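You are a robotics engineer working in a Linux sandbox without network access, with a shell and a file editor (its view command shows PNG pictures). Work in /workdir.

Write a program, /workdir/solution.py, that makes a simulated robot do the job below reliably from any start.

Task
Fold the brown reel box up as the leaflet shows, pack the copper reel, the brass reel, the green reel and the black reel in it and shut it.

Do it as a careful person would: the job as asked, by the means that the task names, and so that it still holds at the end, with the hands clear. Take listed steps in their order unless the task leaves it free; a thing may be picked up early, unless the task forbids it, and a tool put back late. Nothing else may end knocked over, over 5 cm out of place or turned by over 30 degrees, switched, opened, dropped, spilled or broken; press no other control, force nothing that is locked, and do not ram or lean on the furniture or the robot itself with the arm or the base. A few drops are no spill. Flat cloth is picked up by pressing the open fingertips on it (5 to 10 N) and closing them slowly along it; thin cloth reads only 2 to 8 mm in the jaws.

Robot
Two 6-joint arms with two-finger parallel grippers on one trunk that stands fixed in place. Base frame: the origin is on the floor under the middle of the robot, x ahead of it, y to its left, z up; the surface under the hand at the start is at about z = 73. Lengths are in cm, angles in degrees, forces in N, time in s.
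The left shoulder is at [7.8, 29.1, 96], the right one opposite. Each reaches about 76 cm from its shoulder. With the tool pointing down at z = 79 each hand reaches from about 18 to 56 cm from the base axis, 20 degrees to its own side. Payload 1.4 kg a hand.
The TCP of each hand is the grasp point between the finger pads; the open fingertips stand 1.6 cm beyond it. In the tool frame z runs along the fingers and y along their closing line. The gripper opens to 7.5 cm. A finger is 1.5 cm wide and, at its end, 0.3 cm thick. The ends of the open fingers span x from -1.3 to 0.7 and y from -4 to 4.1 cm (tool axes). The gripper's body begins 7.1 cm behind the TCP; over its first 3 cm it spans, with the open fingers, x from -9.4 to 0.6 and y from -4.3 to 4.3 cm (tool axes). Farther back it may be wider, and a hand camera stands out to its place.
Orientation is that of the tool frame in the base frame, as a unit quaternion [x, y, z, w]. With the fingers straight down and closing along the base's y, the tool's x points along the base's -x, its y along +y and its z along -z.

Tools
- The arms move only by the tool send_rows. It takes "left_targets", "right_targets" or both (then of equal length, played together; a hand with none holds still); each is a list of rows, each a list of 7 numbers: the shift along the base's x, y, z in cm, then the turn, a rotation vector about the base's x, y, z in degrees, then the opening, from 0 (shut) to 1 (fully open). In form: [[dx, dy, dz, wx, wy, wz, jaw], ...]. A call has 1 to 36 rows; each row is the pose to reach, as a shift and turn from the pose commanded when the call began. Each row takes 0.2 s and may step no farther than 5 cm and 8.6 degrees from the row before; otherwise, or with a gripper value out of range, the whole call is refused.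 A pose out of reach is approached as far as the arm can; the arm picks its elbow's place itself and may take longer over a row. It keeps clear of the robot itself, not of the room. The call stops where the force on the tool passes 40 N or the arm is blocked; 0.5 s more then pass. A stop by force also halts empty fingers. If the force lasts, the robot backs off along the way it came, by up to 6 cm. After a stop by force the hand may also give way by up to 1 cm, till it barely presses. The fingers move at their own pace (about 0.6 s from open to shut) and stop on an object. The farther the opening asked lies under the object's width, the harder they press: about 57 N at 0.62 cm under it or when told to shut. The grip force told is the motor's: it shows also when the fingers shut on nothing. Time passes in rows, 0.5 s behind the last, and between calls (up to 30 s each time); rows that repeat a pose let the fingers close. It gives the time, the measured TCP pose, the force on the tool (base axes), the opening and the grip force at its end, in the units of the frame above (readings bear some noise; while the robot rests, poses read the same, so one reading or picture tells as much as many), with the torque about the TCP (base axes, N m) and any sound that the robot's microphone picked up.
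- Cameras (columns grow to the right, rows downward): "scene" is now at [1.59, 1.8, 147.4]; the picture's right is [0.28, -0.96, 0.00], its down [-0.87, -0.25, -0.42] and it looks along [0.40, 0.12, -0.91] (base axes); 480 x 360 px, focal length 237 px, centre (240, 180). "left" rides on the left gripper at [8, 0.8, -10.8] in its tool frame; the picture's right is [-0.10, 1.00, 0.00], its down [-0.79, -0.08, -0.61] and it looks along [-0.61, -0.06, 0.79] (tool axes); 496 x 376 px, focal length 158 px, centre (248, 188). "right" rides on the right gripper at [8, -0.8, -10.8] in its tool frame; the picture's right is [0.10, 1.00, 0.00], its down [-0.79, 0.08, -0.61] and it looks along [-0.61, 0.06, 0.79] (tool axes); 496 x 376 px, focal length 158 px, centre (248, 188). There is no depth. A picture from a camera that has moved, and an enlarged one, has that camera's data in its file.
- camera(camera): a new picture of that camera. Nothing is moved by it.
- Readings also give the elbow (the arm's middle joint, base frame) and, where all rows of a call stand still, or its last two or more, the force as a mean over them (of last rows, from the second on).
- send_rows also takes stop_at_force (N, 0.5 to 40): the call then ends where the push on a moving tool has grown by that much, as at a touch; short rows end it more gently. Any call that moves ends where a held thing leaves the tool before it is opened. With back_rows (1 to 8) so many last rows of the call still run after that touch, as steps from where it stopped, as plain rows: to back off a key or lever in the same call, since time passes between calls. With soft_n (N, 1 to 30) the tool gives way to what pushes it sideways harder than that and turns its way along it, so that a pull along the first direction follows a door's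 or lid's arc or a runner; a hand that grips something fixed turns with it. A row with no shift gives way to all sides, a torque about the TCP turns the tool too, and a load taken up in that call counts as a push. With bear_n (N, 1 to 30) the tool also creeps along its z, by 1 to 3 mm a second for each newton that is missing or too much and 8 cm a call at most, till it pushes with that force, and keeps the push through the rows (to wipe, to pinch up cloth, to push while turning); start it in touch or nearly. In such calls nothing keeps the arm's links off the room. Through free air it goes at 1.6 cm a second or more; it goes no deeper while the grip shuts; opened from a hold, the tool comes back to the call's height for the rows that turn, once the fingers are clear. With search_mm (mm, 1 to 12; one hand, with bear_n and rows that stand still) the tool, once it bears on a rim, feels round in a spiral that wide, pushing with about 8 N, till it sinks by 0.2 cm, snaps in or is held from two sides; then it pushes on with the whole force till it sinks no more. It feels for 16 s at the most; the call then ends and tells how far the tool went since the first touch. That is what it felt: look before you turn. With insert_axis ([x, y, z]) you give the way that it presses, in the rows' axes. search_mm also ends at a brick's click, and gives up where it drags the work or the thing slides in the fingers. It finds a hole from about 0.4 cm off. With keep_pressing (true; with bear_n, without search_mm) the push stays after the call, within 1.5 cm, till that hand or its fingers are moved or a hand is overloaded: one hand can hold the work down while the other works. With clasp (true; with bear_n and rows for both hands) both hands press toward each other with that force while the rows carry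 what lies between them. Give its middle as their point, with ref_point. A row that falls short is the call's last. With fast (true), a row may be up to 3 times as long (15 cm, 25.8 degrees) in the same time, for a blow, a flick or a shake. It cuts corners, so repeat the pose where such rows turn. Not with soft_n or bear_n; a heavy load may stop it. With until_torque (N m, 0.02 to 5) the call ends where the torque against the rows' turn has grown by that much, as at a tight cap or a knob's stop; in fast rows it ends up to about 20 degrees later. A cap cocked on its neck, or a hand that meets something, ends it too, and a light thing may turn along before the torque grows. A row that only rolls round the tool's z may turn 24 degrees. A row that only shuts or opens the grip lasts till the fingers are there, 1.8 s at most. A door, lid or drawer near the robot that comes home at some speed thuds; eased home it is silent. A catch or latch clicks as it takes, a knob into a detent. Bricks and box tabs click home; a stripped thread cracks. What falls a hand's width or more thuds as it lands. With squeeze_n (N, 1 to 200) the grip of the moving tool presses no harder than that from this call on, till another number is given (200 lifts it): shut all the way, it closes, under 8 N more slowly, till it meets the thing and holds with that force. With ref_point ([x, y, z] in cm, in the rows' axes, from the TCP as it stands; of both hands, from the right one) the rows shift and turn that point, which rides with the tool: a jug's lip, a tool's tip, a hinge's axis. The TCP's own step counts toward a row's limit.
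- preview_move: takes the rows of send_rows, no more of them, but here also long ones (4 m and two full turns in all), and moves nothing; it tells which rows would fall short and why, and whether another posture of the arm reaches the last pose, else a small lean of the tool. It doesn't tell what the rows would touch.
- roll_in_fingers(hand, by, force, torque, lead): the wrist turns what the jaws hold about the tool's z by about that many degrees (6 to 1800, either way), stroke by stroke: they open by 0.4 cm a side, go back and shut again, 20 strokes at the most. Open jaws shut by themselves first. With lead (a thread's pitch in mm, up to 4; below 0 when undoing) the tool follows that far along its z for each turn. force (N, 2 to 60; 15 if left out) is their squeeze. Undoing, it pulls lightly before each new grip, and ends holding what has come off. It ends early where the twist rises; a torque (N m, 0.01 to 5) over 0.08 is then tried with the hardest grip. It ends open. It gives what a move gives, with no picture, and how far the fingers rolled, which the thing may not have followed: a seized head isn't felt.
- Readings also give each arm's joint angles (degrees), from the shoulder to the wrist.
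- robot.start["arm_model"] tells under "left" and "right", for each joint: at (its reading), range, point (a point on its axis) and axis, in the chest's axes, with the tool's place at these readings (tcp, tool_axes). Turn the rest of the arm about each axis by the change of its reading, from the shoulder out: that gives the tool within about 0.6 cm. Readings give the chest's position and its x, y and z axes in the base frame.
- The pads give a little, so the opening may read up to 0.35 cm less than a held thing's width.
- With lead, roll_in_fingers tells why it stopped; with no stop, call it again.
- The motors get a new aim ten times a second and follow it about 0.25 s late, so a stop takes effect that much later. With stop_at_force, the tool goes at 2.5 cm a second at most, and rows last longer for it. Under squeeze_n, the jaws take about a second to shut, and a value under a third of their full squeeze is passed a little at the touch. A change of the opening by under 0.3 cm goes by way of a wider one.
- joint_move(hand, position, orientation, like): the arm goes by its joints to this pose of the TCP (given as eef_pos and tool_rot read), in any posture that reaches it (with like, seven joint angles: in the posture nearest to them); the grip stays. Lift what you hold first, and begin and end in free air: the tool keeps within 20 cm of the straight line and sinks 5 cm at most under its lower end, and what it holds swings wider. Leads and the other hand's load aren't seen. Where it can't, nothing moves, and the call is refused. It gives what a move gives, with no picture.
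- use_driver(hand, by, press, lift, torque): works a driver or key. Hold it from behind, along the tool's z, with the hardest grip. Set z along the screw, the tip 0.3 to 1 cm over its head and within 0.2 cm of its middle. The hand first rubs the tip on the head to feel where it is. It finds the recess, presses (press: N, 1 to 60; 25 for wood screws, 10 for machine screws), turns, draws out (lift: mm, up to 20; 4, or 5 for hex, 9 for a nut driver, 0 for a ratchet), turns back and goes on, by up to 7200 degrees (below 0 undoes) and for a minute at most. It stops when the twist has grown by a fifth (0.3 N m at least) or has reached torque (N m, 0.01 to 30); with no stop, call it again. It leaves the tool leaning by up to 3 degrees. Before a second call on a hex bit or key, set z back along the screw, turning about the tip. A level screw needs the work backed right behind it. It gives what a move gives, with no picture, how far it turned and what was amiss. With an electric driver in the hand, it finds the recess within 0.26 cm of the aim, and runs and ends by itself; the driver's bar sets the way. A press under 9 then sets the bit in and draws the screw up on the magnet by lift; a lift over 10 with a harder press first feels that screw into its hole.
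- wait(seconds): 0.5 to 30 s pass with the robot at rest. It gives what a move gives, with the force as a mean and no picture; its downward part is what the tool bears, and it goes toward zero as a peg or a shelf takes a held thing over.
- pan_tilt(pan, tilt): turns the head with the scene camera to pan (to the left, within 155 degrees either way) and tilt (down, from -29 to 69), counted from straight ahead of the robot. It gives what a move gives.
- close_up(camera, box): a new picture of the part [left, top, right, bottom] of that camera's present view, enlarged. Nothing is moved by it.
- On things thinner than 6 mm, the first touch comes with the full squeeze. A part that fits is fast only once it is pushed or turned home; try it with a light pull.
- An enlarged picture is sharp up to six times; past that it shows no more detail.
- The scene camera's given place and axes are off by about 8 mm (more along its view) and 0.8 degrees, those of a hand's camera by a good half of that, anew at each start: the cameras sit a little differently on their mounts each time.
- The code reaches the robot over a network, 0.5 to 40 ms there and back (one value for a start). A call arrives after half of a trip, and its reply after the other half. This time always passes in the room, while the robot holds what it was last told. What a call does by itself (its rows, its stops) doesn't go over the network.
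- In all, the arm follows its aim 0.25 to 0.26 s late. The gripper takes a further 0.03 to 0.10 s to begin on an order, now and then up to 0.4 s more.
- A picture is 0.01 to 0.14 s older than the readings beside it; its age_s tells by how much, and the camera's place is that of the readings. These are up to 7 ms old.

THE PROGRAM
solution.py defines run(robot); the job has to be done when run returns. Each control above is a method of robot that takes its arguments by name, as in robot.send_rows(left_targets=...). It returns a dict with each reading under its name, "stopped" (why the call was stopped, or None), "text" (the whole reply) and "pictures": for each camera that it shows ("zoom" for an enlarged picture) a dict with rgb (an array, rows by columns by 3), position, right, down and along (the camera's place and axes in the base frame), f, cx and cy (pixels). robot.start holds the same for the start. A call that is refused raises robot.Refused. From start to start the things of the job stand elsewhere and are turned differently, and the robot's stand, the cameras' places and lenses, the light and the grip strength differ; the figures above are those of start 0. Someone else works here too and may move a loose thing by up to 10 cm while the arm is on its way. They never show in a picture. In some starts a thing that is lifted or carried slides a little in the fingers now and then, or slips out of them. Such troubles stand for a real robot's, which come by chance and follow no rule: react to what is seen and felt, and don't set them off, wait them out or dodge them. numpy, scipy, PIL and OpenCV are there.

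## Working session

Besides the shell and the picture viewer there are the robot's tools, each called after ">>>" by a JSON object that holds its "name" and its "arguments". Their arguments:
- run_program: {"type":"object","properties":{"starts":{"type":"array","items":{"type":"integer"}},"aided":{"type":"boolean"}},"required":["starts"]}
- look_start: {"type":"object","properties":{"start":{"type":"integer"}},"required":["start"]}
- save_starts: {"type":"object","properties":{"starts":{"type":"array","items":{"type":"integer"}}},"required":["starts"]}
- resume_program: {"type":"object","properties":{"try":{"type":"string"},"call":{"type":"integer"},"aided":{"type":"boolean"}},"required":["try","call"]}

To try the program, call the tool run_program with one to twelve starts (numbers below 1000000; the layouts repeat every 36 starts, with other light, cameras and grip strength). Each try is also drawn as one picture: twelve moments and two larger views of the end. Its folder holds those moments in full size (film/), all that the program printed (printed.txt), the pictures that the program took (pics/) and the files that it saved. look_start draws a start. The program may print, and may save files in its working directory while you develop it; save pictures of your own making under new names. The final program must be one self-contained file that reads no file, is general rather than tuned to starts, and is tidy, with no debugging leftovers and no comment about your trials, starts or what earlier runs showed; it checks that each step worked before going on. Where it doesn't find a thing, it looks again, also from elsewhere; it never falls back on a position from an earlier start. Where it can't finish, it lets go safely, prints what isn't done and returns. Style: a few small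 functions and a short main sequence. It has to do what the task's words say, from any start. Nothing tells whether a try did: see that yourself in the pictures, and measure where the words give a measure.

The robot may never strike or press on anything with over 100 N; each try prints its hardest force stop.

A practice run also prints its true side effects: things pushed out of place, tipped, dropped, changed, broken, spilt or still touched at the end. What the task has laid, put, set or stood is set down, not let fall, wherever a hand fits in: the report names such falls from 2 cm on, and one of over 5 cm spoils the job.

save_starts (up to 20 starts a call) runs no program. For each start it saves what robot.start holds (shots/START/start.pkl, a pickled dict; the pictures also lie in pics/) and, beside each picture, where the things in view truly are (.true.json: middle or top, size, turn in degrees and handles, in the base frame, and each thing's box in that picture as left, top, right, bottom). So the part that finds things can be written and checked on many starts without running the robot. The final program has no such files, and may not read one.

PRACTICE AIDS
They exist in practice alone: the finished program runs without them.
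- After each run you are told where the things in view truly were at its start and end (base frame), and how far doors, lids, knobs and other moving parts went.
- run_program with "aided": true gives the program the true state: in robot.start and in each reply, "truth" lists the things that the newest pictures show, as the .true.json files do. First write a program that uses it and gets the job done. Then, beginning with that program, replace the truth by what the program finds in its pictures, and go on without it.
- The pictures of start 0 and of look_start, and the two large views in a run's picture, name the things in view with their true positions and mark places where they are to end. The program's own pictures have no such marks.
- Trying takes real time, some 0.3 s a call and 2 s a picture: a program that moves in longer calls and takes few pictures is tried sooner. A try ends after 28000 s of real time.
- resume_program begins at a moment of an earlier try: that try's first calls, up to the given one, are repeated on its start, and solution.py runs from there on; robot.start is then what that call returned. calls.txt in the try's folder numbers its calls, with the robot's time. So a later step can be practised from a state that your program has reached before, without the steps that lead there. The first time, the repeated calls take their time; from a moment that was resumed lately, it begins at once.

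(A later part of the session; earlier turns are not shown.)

View /workdir/pics/m.png

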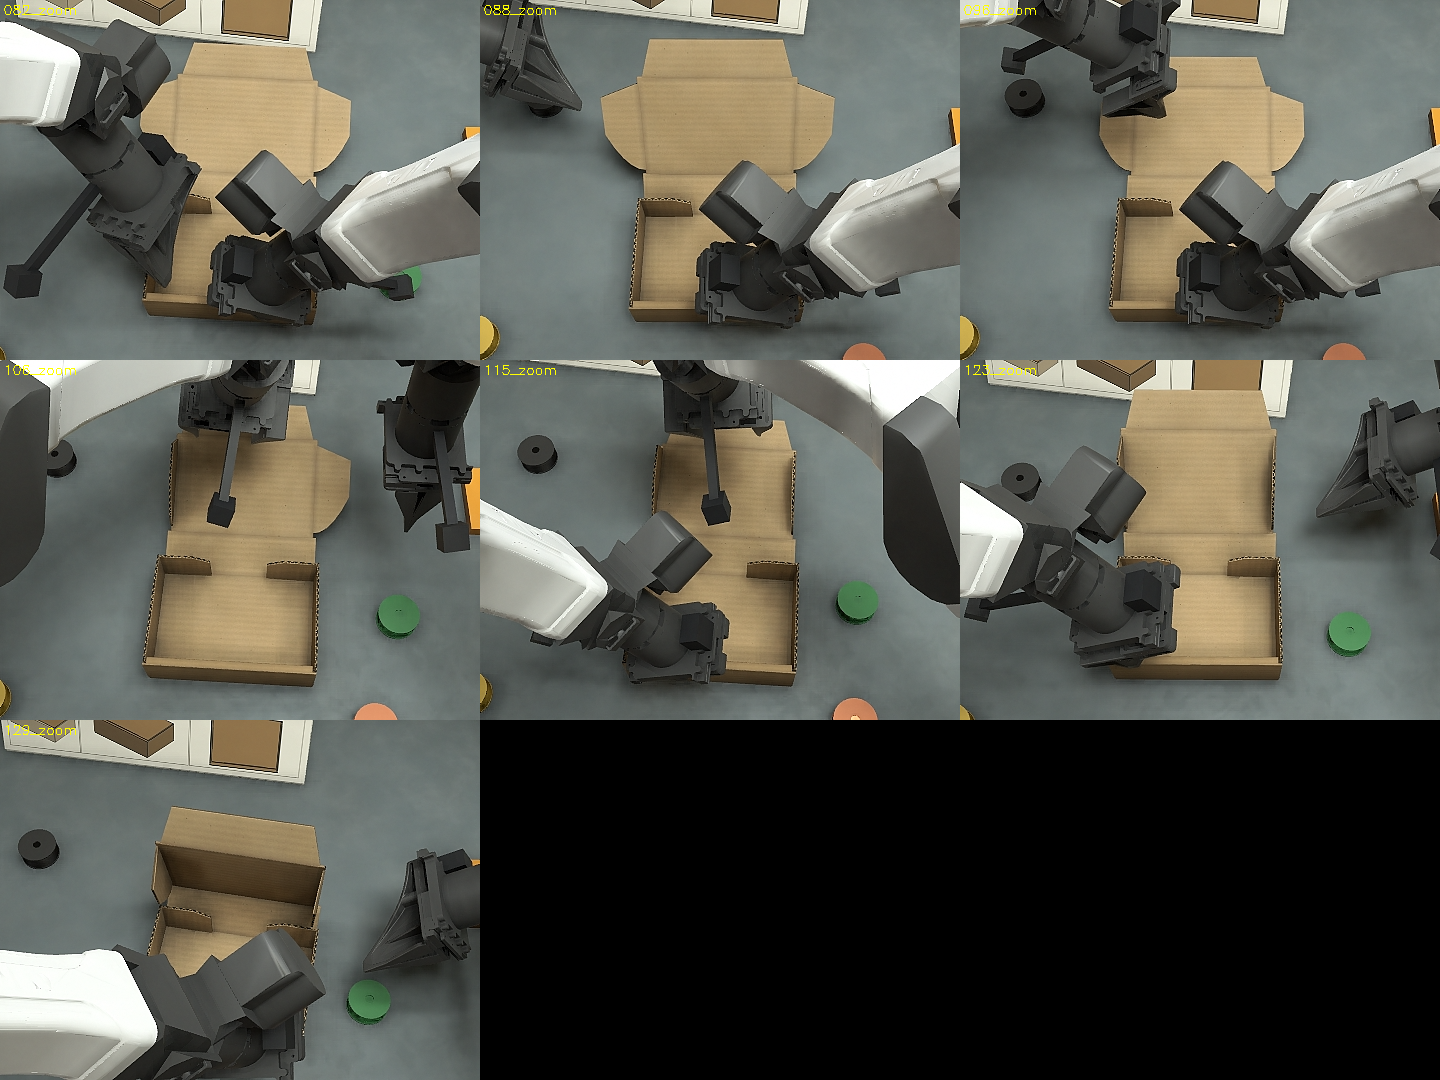

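```bash
cd /workdir && ls && wc -l src/*.py dev/*.py tools/*.py loc/*.py *.py
```

```text
dev
exp
loc
mc.py
pics
runs
shots
sim.py
solution.py
src
start0
tools
   242 src/10_core.py
    44 src/20_blank.py
    22 src/40_place.py
   191 src/50_fold.py
    13 dev/e1.py
    10 dev/e2.py
    73 dev/harness.py
     9 dev/lid.py
    40 tools/cal.py
    16 tools/cal2.py
    11 tools/ed.py
    16 tools/fitk.py
    11 tools/forces.py
    20 tools/geom.py
    11 tools/mk.py
    12 tools/mk2.py
    12 tools/mont.py
    15 tools/overview.py
    24 tools/rect.py
     9 tools/top.py
    10 loc/m1.py
     5 loc/m2.py
     7 loc/one.py
     8 loc/q.py
    14 loc/reach.py
     4 loc/t1.py
     4 loc/t2.py
     8 loc/t3.py
    11 loc/t4.py
     9 loc/u1.py
     6 loc/u2.py
     8 loc/u3.py
    16 mc.py
   145 sim.py
   592 solution.py
  1648 total
```

```bash
cd /workdir && cat src/10_core.py src/20_blank.py
```

```text
"""Folds the reel box from its flat blank, packs the four reels and shuts the lid.

Lengths are in cm, angles in degrees, forces in N. The box frame lies on the table under the middle
of the box's floor: u points to the lid, v to the left, z up. A hand is LEFT (+1) or RIGHT (-1).
"""
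import cv2
import numpy as np
from scipy.ndimage import map_coordinates
from scipy.optimize import least_squares
from scipy.spatial.transform import Rotation

LEFT, RIGHT = 1, -1
HANDS = {LEFT: "left", RIGHT: "right"}
TABLE = 73.0


class GiveUp(Exception):
    """A step could not be done."""


# ---------------------------------------------------------------- geometry

def sin(angle):
    return np.sin(np.radians(angle))


def cos(angle):
    return np.cos(np.radians(angle))


def turn(x=0.0, y=0.0, z=0.0):
    return cv2.Rodrigues(np.radians([x, y, z], dtype=float))[0]


def rotvec(matrix):
    return Rotation.from_matrix(matrix).as_rotvec(degrees=True)


def tool(yaw=0.0, ahead=0.0, left=0.0):
    """The tool pointing down, turned by yaw, its top leaning ahead and to the left."""
    return turn(-left, ahead) @ turn(z=yaw) @ np.diag([-1.0, 1.0, -1.0])


class Frame:
    """A place and a turn in the robot's base frame."""

    def __init__(self, origin, axes=np.eye(3)):
        self.origin, self.axes = np.array(origin, float), axes

    def point(self, local):
        return self.origin + np.asarray(local, float) @ self.axes.T

    def local(self, point):
        return (np.asarray(point, float) - self.origin) @ self.axes

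    def hinged(self, pivot, rotation):
        return Frame(self.point(pivot - rotation @ pivot), self.axes @ rotation)

    def key(self, tip, axes=tool(), gap=0.0, finger=0, push=(0, 0, 0), pace=4.5):
        """A waypoint for the tip of one finger (+1 or -1 along the tool's y, 0 for between both).

        push is the force that it exerts there, pace the way per row that leads there.
        """
        axes = self.axes @ axes
        top = -axes[:, 2]
        lean = top[:2] * np.degrees(np.arccos(min(top[2], 1.0))) / max(np.hypot(*top[:2]), 1e-9)
        closing = turn(lean[1], -lean[0]) @ axes[:, 1]
        yaw = np.degrees(np.arctan2(-closing[0], closing[1]))
        return np.r_[self.point(tip), yaw, lean, gap, finger, self.axes @ push, pace]


WORLD = Frame([0, 0, TABLE])
TIP, TURN, GAP, FINGER, PUSH, PACE = slice(0, 3), slice(3, 6), 6, 7, slice(8, 11), 11


# ---------------------------------------------------------------- the arms

JOINTS = [0, 1, 3, 4, 5, 6]
STIFFNESS = np.array([80, 80, 80, 10, 10, 10.0])              # N m per radian
FRICTION_LAG = np.radians([0.36, 0.8, 0.56, 0.4, 0.72, 0.4])
SAG = np.radians([0, 1.2, 1.5, 4, 6, 0])                      # per metre of the hand's lever
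HAND_CENTRE = np.array([-4.0, 0.0, -11.0])


class Arm:
    """One soft arm: its kinematics, and the command that brings it to a waypoint."""

    def __init__(self, name, start):
        model, chest = start["arm_model"][name], np.array(start["chest position"])
        self.name = name
        self.zero = np.radians(model["at"])[JOINTS]
        self.limits = np.radians(model["range"])[JOINTS].T
        self.points = np.array(model["point"])[JOINTS] + chest
        self.axes = np.array(model["axis"])[JOINTS]
        self.tcp = Frame(model["tcp"] + chest, turn(*rotvec(np.array(model["tool_axes"]).T)))
        self.offsets = np.zeros(6)
        self.restart(start, start[name + "_gripper_width"])

    def joints(self, reading):
        return np.radians(reading[self.name + "_joint angles"])[JOINTS]

    def restart(self, reading, gap):
        """Takes the measured pose as the commanded one."""
        self.command = Frame(reading[self.name + "_eef_pos"],
                             Rotation.from_quat(reading[self.name + "_tool_rot"]).as_matrix())
        self.q, self.drag = self.joints(reading), np.zeros(6)
        true = self.true_pose(self.q)
        self.key = Frame(true.point([-0.15, 0, 1.6])).key([0, 0, 0], true.axes, gap)

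    def forward(self, q):
        """The tool's frame and its Jacobian (metres)."""
        link, axes, points = Frame([0, 0, 0]), [], []
        for axis, point, angle in zip(self.axes, self.points, np.degrees(q - self.zero)):
            axes.append(link.axes @ axis)
            points.append(link.point(point))
            link = link.hinged(point, turn(*axis * angle))
        pose = Frame(link.point(self.tcp.origin), link.axes @ self.tcp.axes)
        return pose, np.vstack([np.cross(axes, pose.origin - points).T / 100, np.transpose(axes)])

    def inverse(self, goal, q):
        for _ in range(30):
            pose, jacobian = self.forward(q)
            miss = np.r_[(goal.origin - pose.origin) / 100, np.radians(rotvec(goal.axes @ pose.axes.T))]
            if abs(miss).max() < 1e-4:
                break
            step = np.linalg.solve(jacobian.T @ jacobian + 1e-5 * np.eye(6), jacobian.T @ miss)
            q = np.clip(q + step * min(1, 0.4 / abs(step).max()), *self.limits)
            q[2] = max(q[2], 0.3)
        return q

    def error(self, q):
        """How far the joints truly stand from their readings."""
        pose, jacobian = self.forward(q)
        weight = np.r_[0, 0, -1, np.cross(pose.axes @ HAND_CENTRE, [0, 0, -1]) / 100]
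        return self.offsets + SAG * (jacobian.T @ weight)

    def true_pose(self, q):
        return self.forward(q + self.error(q))[0]

    def aim(self, key):
        """The command under which the fingertip reaches the waypoint and pushes as asked."""
        axes = tool(*key[TURN])
        lever = axes @ [-0.15, key[FINGER] * key[GAP] / 2, 1.6]
        q = self.inverse(Frame(key[TIP] - lever, axes), self.q)
        self.drag = np.clip(self.drag + (q - self.q) / np.radians(0.4), -1, 1)
        self.q = q
        torque = self.forward(q)[1].T @ np.r_[key[PUSH], np.cross(lever, key[PUSH]) / 100]
        q = q - self.error(q) + torque / STIFFNESS + FRICTION_LAG * self.drag
        return self.forward(np.clip(q, self.limits[0] + 0.02, self.limits[1] - 0.02))[0]


def rows_between(a, b):
    """How many rows the way from one waypoint to the next takes."""
    way = np.linalg.norm(b[TIP] - a[TIP]) + abs(b[FINGER] * b[GAP] - a[FINGER] * a[GAP]) / 4
    swing = np.linalg.norm(rotvec(tool(*b[TURN]) @ tool(*a[TURN]).T))
    load = np.linalg.norm(b[PUSH] - a[PUSH])
    return int(np.ceil(max(way / b[PACE], max(swing, abs(b[3] - a[3])) / min(7.5, 4 * b[PACE]), load / 6, 1) - 1e-6))


def pieces(a, b):
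    """Into how many rows a step of the command has to be cut."""
    return int(max(np.linalg.norm(b.origin - a.origin) / 4.9, np.linalg.norm(rotvec(b.axes @ a.axes.T)) / 8.5)) + 1


def blend(a, b, share):
    return Frame(a.origin + (b.origin - a.origin) * share, turn(*rotvec(b.axes @ a.axes.T) * share) @ a.axes)


class Hands:
    """Moves both arms through waypoints."""

    def __init__(self, robot):
        self.robot, self.reading = robot, robot.start
        self.arms = {hand: Arm(name, robot.start) for hand, name in HANDS.items()}

    def width(self, hand):
        return self.reading[HANDS[hand] + "_gripper_width"]

    def commands(self, paths):
        """Row by row, the commanded pose and opening of each hand."""
        arms = {hand: self.arms[hand] for hand in paths}
        last = {hand: arm.command for hand, arm in arms.items()}
        for index in range(max(map(len, paths.values()))):
            goals = {hand: path[min(index, len(path) - 1)] for hand, path in paths.items()}
            count = max(rows_between(arms[hand].key, goals[hand]) for hand in arms)
            for share in np.arange(1, count + 1) / count:
                keys = {hand: arm.key + (goals[hand] - arm.key) * share for hand, arm in arms.items()}
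                aims = {hand: arm.aim(keys[hand]) for hand, arm in arms.items()}
                cuts = max(pieces(last[hand], aims[hand]) for hand in arms)
                for cut in range(1, cuts + 1):
                    yield {hand: (blend(last[hand], aims[hand], cut / cuts), keys[hand][GAP]) for hand in arms}
                last = aims
            for hand, arm in arms.items():
                arm.key = goals[hand]

    def move_both(self, paths, **options):
        """Plays the waypoints of one or both hands together. Tells whether they got through."""
        steps = list(self.commands(paths))
        for first in range(0, len(steps), 36):
            part, targets = steps[first:first + 36], {}
            for hand in paths:
                begin = self.arms[hand].command
                targets[HANDS[hand] + "_targets"] = [
                    np.r_[pose.origin - begin.origin, rotvec(pose.axes @ begin.axes.T), np.clip(gap / 7.5, 0, 1)].tolist()
                    for pose, gap in (step[hand] for step in part)]
                self.arms[hand].command = part[-1][hand][0]
            self.reading = self.robot.send_rows(**targets, **options)
            if self.reading["stopped"] or "out of reach" in self.reading["text"]:
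                for hand in paths:
                    self.arms[hand].restart(self.reading, min(self.width(hand), part[0][hand][1]))
                for hand in HANDS:
                    self.anchor(hand)
                return False
        return True

    def move(self, hand, *path, **options):
        return self.move_both({hand: path}, **options)

    def anchor(self, hand):
        """Sets the commanded pose anew, as stops and releases shift it unseen."""
        arm = self.arms[hand]
        try:
            self.reading = self.robot.joint_move(
                hand=arm.name, position=arm.command.origin.tolist(), like=self.reading[arm.name + "_joint angles"],
                orientation=Rotation.from_matrix(arm.command.axes).as_quat().tolist())
        except self.robot.Refused:
            pass

    def wait(self, seconds):
        self.reading = self.robot.wait(seconds=seconds)

    def eased(self, hand, gap=None, back=0.0, rise=0.0):
        """The hand's last waypoint without its push, drawn back along the fingers and raised."""
        key = self.arms[hand].key.copy()
        key[TIP] += np.array([0, 0, rise]) - back * tool(*key[TURN])[:, 2]
        key[PUSH], key[PACE] = 0, 3
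        key[GAP] = key[GAP] if gap is None else gap
        return key


def parked(hand, gap=7.5):
    return WORLD.key([30, 30 * hand, 17], gap=gap)


# ---------------------------------------------------------------- the blank

CARD = 0.3
SIDE, EAR, WALL = 9.15, 6.32, 5.1
FRONT, TOP, INNER, FRONT_EDGE = -6.67, -11.78, -12.45, -17.3
BACK, LID, FLAP, FLAP_EDGE, WING = 6.64, 11.76, 24.05, 28.45, 8.7


def strip(near, far, half, far_half=None):
    return [(near, -half), (near, half), (far, far_half or half), (far, -(far_half or half))]


def make_panels():
    """Each panel's parent, a point on its crease, the crease's axis and its outline in the flat blank."""
    panels = {"floor": (None, (0, 0), (0, 0), strip(FRONT, BACK, SIDE)),
              "front": ("floor", (FRONT, 0), (0, 1), strip(FRONT, TOP, 9.2)),
              "top": ("front", (TOP, 0), (0, 1), strip(TOP, INNER, 8.8)),
              "inner": ("top", (INNER, 0), (0, 1), strip(INNER, FRONT_EDGE, 8.8, 8.5)),
              "back": ("floor", (BACK, 0), (0, -1), strip(BACK, LID, SIDE)),
              "lid": ("back", (LID, 0), (0, -1), strip(LID, FLAP, WING)),
              "flap": ("lid", (FLAP, 0), (0, -1), strip(FLAP, FLAP_EDGE, 8.2, 7))}
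    side = np.array([(-EAR, SIDE), (EAR, SIDE), (EAR, SIDE + WALL), (-EAR, SIDE + WALL)])
    ear = np.array([(EAR, 9.5), (EAR, 14), (10.3, 14), (12.25, 12.97), (12.25, 9.5)])
    wing = np.array([(23.5, WING), (12.45, WING), (12.65, 9.6), (13.15, 10.3), (13.95, 11.05), (15.5, 12.1),
                     (17.3, 12.97), (21.8, 12.97)])
    for hand in HANDS:
        panels["side", hand] = ("floor", (0, SIDE * hand), (hand, 0), side * [1, hand])
        panels["wing", hand] = ("lid", (LID, WING * hand), (hand, 0), wing * [1, hand])
        for end in (-1, 1):
            panels["ear", hand, end] = (("side", hand), (EAR * end, 0), (0, -end), ear * [end, hand])
    return panels


PANELS = make_panels()


def panel_frame(box, name, folds):
    """The frame that carries the flat blank's coordinates along with a panel."""
    parent, pivot, axis, _ = PANELS[name]
    if parent is None:
        return box
    return panel_frame(box, parent, folds).hinged(np.r_[pivot, CARD / 2], turn(*np.multiply(axis, folds.get(name, 0))))
```

```bash
cd /workdir && cat src/40_place.py src/50_fold.py
```

```text
# ---------------------------------------------------------------- making room

def heading(box):
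    return np.degrees(np.arctan2(box.axes[1, 0], box.axes[0, 0]))


def slide_blank(hands, box, goal):
    """Both hands press their fingertips on the flat blank and slide it to the goal."""
    swing = rotvec(goal.axes @ box.axes.T)[2]
    across = turn(z=-heading(box) - swing / 2) @ [0, 11.7, 0]

    def at(hand, share, height, down=0.0, pull=0.0, pace=4.5):
        spot = across * hand + [0, 0, height]
        way = blend(box, goal, share + 0.01).point(spot) - blend(box, goal, share).point(spot)
        push = pull * way / np.linalg.norm(way) - [0, 0, down]
        return Frame(blend(box, goal, share).point(spot)).key([0, 0, 0], tool(0, 0, 8 * hand), push=push, pace=pace)

    hands.move_both({hand: [at(hand, 0, 6), at(hand, 0, 1.3), at(hand, 0, CARD, 3, pace=0.35), at(hand, 0, CARD, 9),
                            *[at(hand, share, CARD, 9, 4.5, 1.5) for share in np.linspace(0, 1, 5)],
                            at(hand, 1, CARD, 6), at(hand, 1, CARD), at(hand, 1, 6)] for hand in HANDS})


# ---------------------------------------------------------------- folding

def pin_floor(box, hand):
    """Waypoints that set the shut fingertips on the box's floor and hold it down."""
    u, v, axes = -2.5, 3.5 * hand, tool(0, 0, 25 * hand)
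    return [box.key([u, v, 8], axes), box.key([u, v, 1.3], axes),
            box.key([u, v, CARD], axes, push=(0, 0, -3), pace=0.35), box.key([u, v, CARD], axes, push=(0, -2 * hand, -14))]


def start_side(hands, box, hand):
    """Lifts a side off the table: one fingertip stands on the floor, the other pad takes the edge up."""
    def standing(height, lean, gap, force, pace=1):
        return box.key([-1, 11.3 * hand, height], tool(0, 0, lean * hand), gap, 0, (0, 0, -force), pace)

    def rocking(lean, gap, force):
        return box.key([-1, 8.35 * hand, CARD], tool(0, 0, lean * hand), gap, -hand, (0, 0, -force), 1)

    hands.move_both({-hand: [parked(-hand)], hand: [
        standing(8, 3, 7.4, 0, 4.5), standing(1.2, 3, 7.4, 0, 4.5), standing(0.15, 3.5, 7.4, 3, 0.35),
        standing(0.15, 3.5, 7.4, 18), standing(0.15, 3.5, 6.9, 18), standing(0.15, 3.2, 6.4, 19),
        standing(0.15, 2.6, 6, 20), standing(0.15, 2, 5.6, 20), standing(0.15, 2, 5.6, 20)]}, squeeze_n=15)
    hands.move(hand, rocking(-3, 5.2, 20), rocking(-12, 4.8, 20), rocking(-24, 4.3, 19))
    hands.move(hand, rocking(-14, 4.3, 2))
    hands.move(hand, rocking(-12, 7, 0), standing(4, 0, 7.4, 0, 3), squeeze_n=200)
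    hands.anchor(hand)


def raise_side(hands, box, hand):
    """Slips the shut fingers under the lifted side and folds it well past upright."""
    def at(out, height, inward=0.0, up=0.0, pace=1.2):
        return box.key([-1, (SIDE + out) * hand, height], tool(0, -5, 12 * hand), push=(0, -inward * hand, up), pace=pace)

    def arc(angle, force, radius=3.9):
        return at(radius * cos(angle) + 0.5 * sin(angle), 0.15 + radius * sin(angle), force * sin(angle), force * cos(angle))

    hands.move_both({hand: [at(6.5, 4, pace=4), at(6.5, 1.2, pace=4), at(6.5, 0.25)], -hand: pin_floor(box, -hand)}, squeeze_n=200)
    hands.move(hand, at(5.2, 0.25, 3), at(4.9, 0.6, 7), at(4.2, 1.8, 6, 2), arc(60, 4), arc(90, 4), arc(115, 4),
               arc(140, 5), arc(150, 10, 4.3))
    hands.wait(5)
    hands.move(hand, arc(140, 3), arc(100, 0), at(3, 5, pace=3))


def fold_ear(hands, box, hand, end):
    """Grips the ear at the front (-1) or back (+1) end of a side and rolls it well past square."""
    most, dwell = (153, 5) if end > 0 else (142, 1.5)

    def at(angle, gap, height=2.8, lean=2):
        bearing = -hand * (angle if end > 0 else 180 - angle)
        axes = turn(z=np.clip(bearing, -most, most)) @ tool(0, -33 * (end < 0))
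        side = Frame(box.point([EAR * end, SIDE * hand, 0.15]), box.axes @ turn(x=-lean * hand))
        return side.key([3.4 * cos(bearing), 3.4 * sin(bearing), height], axes, gap, pace=3)

    hands.move(hand, at(-10, 5, 7), at(-10, 5), at(5 - 5 * end, 2), *[at(15 - 15 * end, 0)] * 2)
    hands.move(hand, *[at(angle, 0) for angle in np.linspace(45, most, 5)])
    hands.wait(dwell)
    hands.move(hand, at(most - 5, 1), at(130, 1.6), at(108, 2.5, 4), at(95, 3, 7))


def tipped(box, angle):
    return box.hinged(np.array([BACK, 0, 0.15]), turn(y=angle))


def on_side(box, tip=0, gap=0, height=2.4, down=0, back=0, lean=8):
    """The left hand's grip on the left side of the tray, which is tipped back by so much."""
    side = tipped(box, tip).hinged(np.array([0, SIDE, 0.15]), turn(x=-lean))
    return side.key([3.2, SIDE, height], tool(0, -22), gap, push=(-back, 0, -down) @ side.axes, pace=3)


def at_front(box, u, height, ahead=0.0, up=0.0, gap=0.0, lean=-10, tip=0, pace=1.5):
    """The tip of the right hand's farther finger at the front wall."""
    return tipped(box, tip).key([u, -2.5, height], turn(y=-tip) @ tool(90, lean, -28), gap, -1, (ahead, 0, up), pace)


def tip_tray(hands, box):
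    """The left hand grips the left side and tips the tray back, so that the front comes off the table."""
    hands.move_both({LEFT: [on_side(box, 0, 4, 8), on_side(box, 0, 4), *[on_side(box)] * 3],
                     RIGHT: [box.key([-9, -20, 16], tool(90, 0, -20))]})
    hands.move(LEFT, *[on_side(box, tip, down=3) for tip in (10, 25, 45)])


def lift_front(hands, box):
    """The right hand gets behind the front wall and keeps it up while the tray comes down again."""
    def behind(angle, tip):
        return at_front(box, FRONT - 8.8 * cos(angle) - 0.5, 0.15 + 8.8 * sin(angle), 2.5 * sin(angle), 2.5 * cos(angle), tip=tip)

    hands.move(RIGHT, box.key([-12.5, -12, 20], tool(90, -10, -20)), at_front(box, -13, 20, pace=4), at_front(box, -12.5, 15, pace=3))
    hands.move_both({LEFT: [*[on_side(box, tip, down=5, back=2) for tip in (45, 45, 30, 15, 0)],
                            on_side(box, -1.5, down=11, back=1.5, lean=0)],
                     RIGHT: [behind(15, 45), behind(35, 45), behind(55, 30), behind(70, 15), behind(82, 0)]})


def roll_front(hands, box):
    """The right hand strokes the inner wall over the ears and down."""
    at = lambda *a, **k: at_front(box, *a, **k)
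    hands.move(RIGHT, at(-5.7, 8, 7, -2), at(-4.3, 7, 8, -5, 2), at(-3.3, 5.5, 6, -9, 5), at(-3.6, 4, 2, -11, 4.5, -5),
               at(-4.4, 2.2, 0, -9, 3.5, 0), at(-5.3, 1.7, 0, -7, 2, 0), *[at(-6.3, 1.5, 0, -3, 0, 0)] * 3)
    hands.move(LEFT, on_side(box, lean=0))
    let_go(hands, LEFT, 2.5, 6)


def behind_lid(box, hand, angle, v, ahead=0.0, up=0.0, pace=2.0):
    """The shut fingertips on the outside of the lid, which has come so far round from the table."""
    folds = {"back": min(angle, 90), "lid": max(angle - 90, 0)}
    tip = box.local(panel_frame(box, "lid", folds).point([19.5, v * hand, -0.4]))
    return box.key(tip, tool(0, 0, 54 * hand), push=(ahead, -hand * max(up, 0) / 2, up), pace=pace)


def raise_back(hands, box, hand, edge):
    """The fingers get under the lid's edge and lift it till the back wall stands."""
    v = edge - 2.5
    hands.move(hand, behind_lid(box, hand, 40, edge + 4, pace=4), behind_lid(box, hand, 7, edge + 2, pace=4),
               behind_lid(box, hand, 7, v),
               *[behind_lid(box, hand, angle, v, -3 * sin(angle), 3 * cos(angle)) for angle in (20, 40, 60, 80, 105, 128)])
    hands.wait(2)
    hands.move(hand, behind_lid(box, hand, 90, v, pace=3), behind_lid(box, hand, 52, v, pace=3),
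               behind_lid(box, hand, 52, edge + 3, pace=3))


def on_front(box, hand, height=1.5, gap=0.0, down=0.0):
    return box.key([-6.3, 2.5 * hand, height], tool(-90 * hand, 0, 28 * hand), gap, push=(0, 0, -down))


def hold_front(hands, box, hand):
    hands.move(hand, on_front(box, hand, 9, 5), on_front(box, hand, gap=5), on_front(box, hand, gap=2), *[on_front(box, hand)] * 2)


def carry(hands, box, hand, x):
    """The hand that holds the front wall slides the box nearer or farther."""
    hands.move(hand, on_front(Frame([x, *box.origin[1:]]), hand, down=2))


def shut_lid(hands, box, hand):
    """One hand stands against the front wall; the other brings the lid over and presses it home."""
    def stop(u, height):
        return box.key([u, 2.5 * hand, height], tool(90 * hand, -18, -20 * hand), pace=3)

    def at(angle, ahead=0.0, up=0.0, pace=1.0):
        return behind_lid(box, hand, angle, 5.7, ahead, up, pace)

    hands.move_both({-hand: [stop(-8.2, 8), stop(-8.2, 1.2), stop(-7.3, 1.2)],
                     hand: [behind_lid(box, hand, 50, 15, pace=4), behind_lid(box, hand, 33, 12, pace=4), at(33, pace=3)]})
    hands.move(hand, at(60, -2, pace=2), at(90, -3, -1.5, 2), at(115, -3.5, -2.5), at(140, -3, -3), at(160, -3, -4),
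               at(179, -3, -6), at(179, -3, -16))
    hands.wait(3)
    hands.move_both({hand: [at(178), at(165), behind_lid(box, hand, 160, 16, pace=3)],
                     -hand: [stop(-7.3, 1.2), stop(-8.5, 2), stop(-8.5, 9)]})


def let_go(hands, hand, gap, back, ahead=0.0):
    """Opens the jaws and draws the hand back along its fingers."""
    opened, away = hands.eased(hand, gap), hands.eased(hand, gap, back)
    opened[FINGER] = away[FINGER] = ahead
    hands.move(hand, opened, opened, away)
    hands.anchor(hand)


def crease(hands, box, hand, name, folds):
    """Grips the flap or a wing, lays the lid on the table, rolls the panel over and presses it flat."""
    if name == "flap":
        hinge, outward, slant, rolled, spring, dwell = [FLAP, 4 * hand, 0.15], 0, 42 * hand, 140, 12, 4
    else:
        hinge, outward, slant, rolled, spring, dwell = [18.4, WING * hand, 0.15], 90 * hand, 30 * hand, 122, 8, 0.5

    def at(raised, fold, gap, roll=None, radius=3.0, finger=0, force=0.0, down=0.0, pace=3.0):
        lid = panel_frame(box, "lid", {part: folds[part] * raised for part in ("back", "lid")})
        frame = Frame(lid.point(hinge), lid.axes @ turn(z=outward))
        axes = turn(y=90 - (fold if roll is None else roll)) @ tool(-90 * hand, 0, slant)
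        push = (-force * sin(fold), 0, force * cos(fold) - down)
        return frame.key([radius * cos(fold), 0, radius * sin(fold)], axes, gap, finger * hand, push, pace)

    def pressing(fold, gap, roll, force):
        return at(0, fold, gap, roll, 3.3, 1, force)

    hands.move(hand, at(1, 22, 6, 42, 7, pace=4.5), at(1, -15, 6, 38), at(1, 5, 2.5, 38), *[at(1, 38, 0)] * 2)
    hands.move(hand, at(0.6, 70, 0), at(0.25, 100, 0, down=1), at(0, rolled, 0, down=2))
    hands.move(hand, pressing(rolled + 8, 1, rolled - 8, spring), pressing(155, 2.5, 105, spring), pressing(168, 3, 96, spring + 4))
    hands.wait(dwell)
    hands.move(hand, pressing(155, 4, 95, 3), pressing(115, 6, 95, 1), at(0, 110, 6, 100, 14, 1, pace=4))


def press_front(hands, box):
    def at(height, down=0.0, pace=4.5):
        return box.key([-6.2, 6.5, height], tool(-25, 10, 25), push=(0, 0, -down), pace=pace)

    hands.move(RIGHT, *[on_front(box, RIGHT)] * 3, squeeze_n=10)
    hands.move(LEFT, at(9), at(6.6), at(5.5, 3, 0.4), at(5.4, 15))
    hands.move(LEFT, at(5.4, 27))
    hands.move(RIGHT, *[on_front(box, RIGHT)] * 2, squeeze_n=200)
    hands.move(LEFT, at(5.5), at(9))
```

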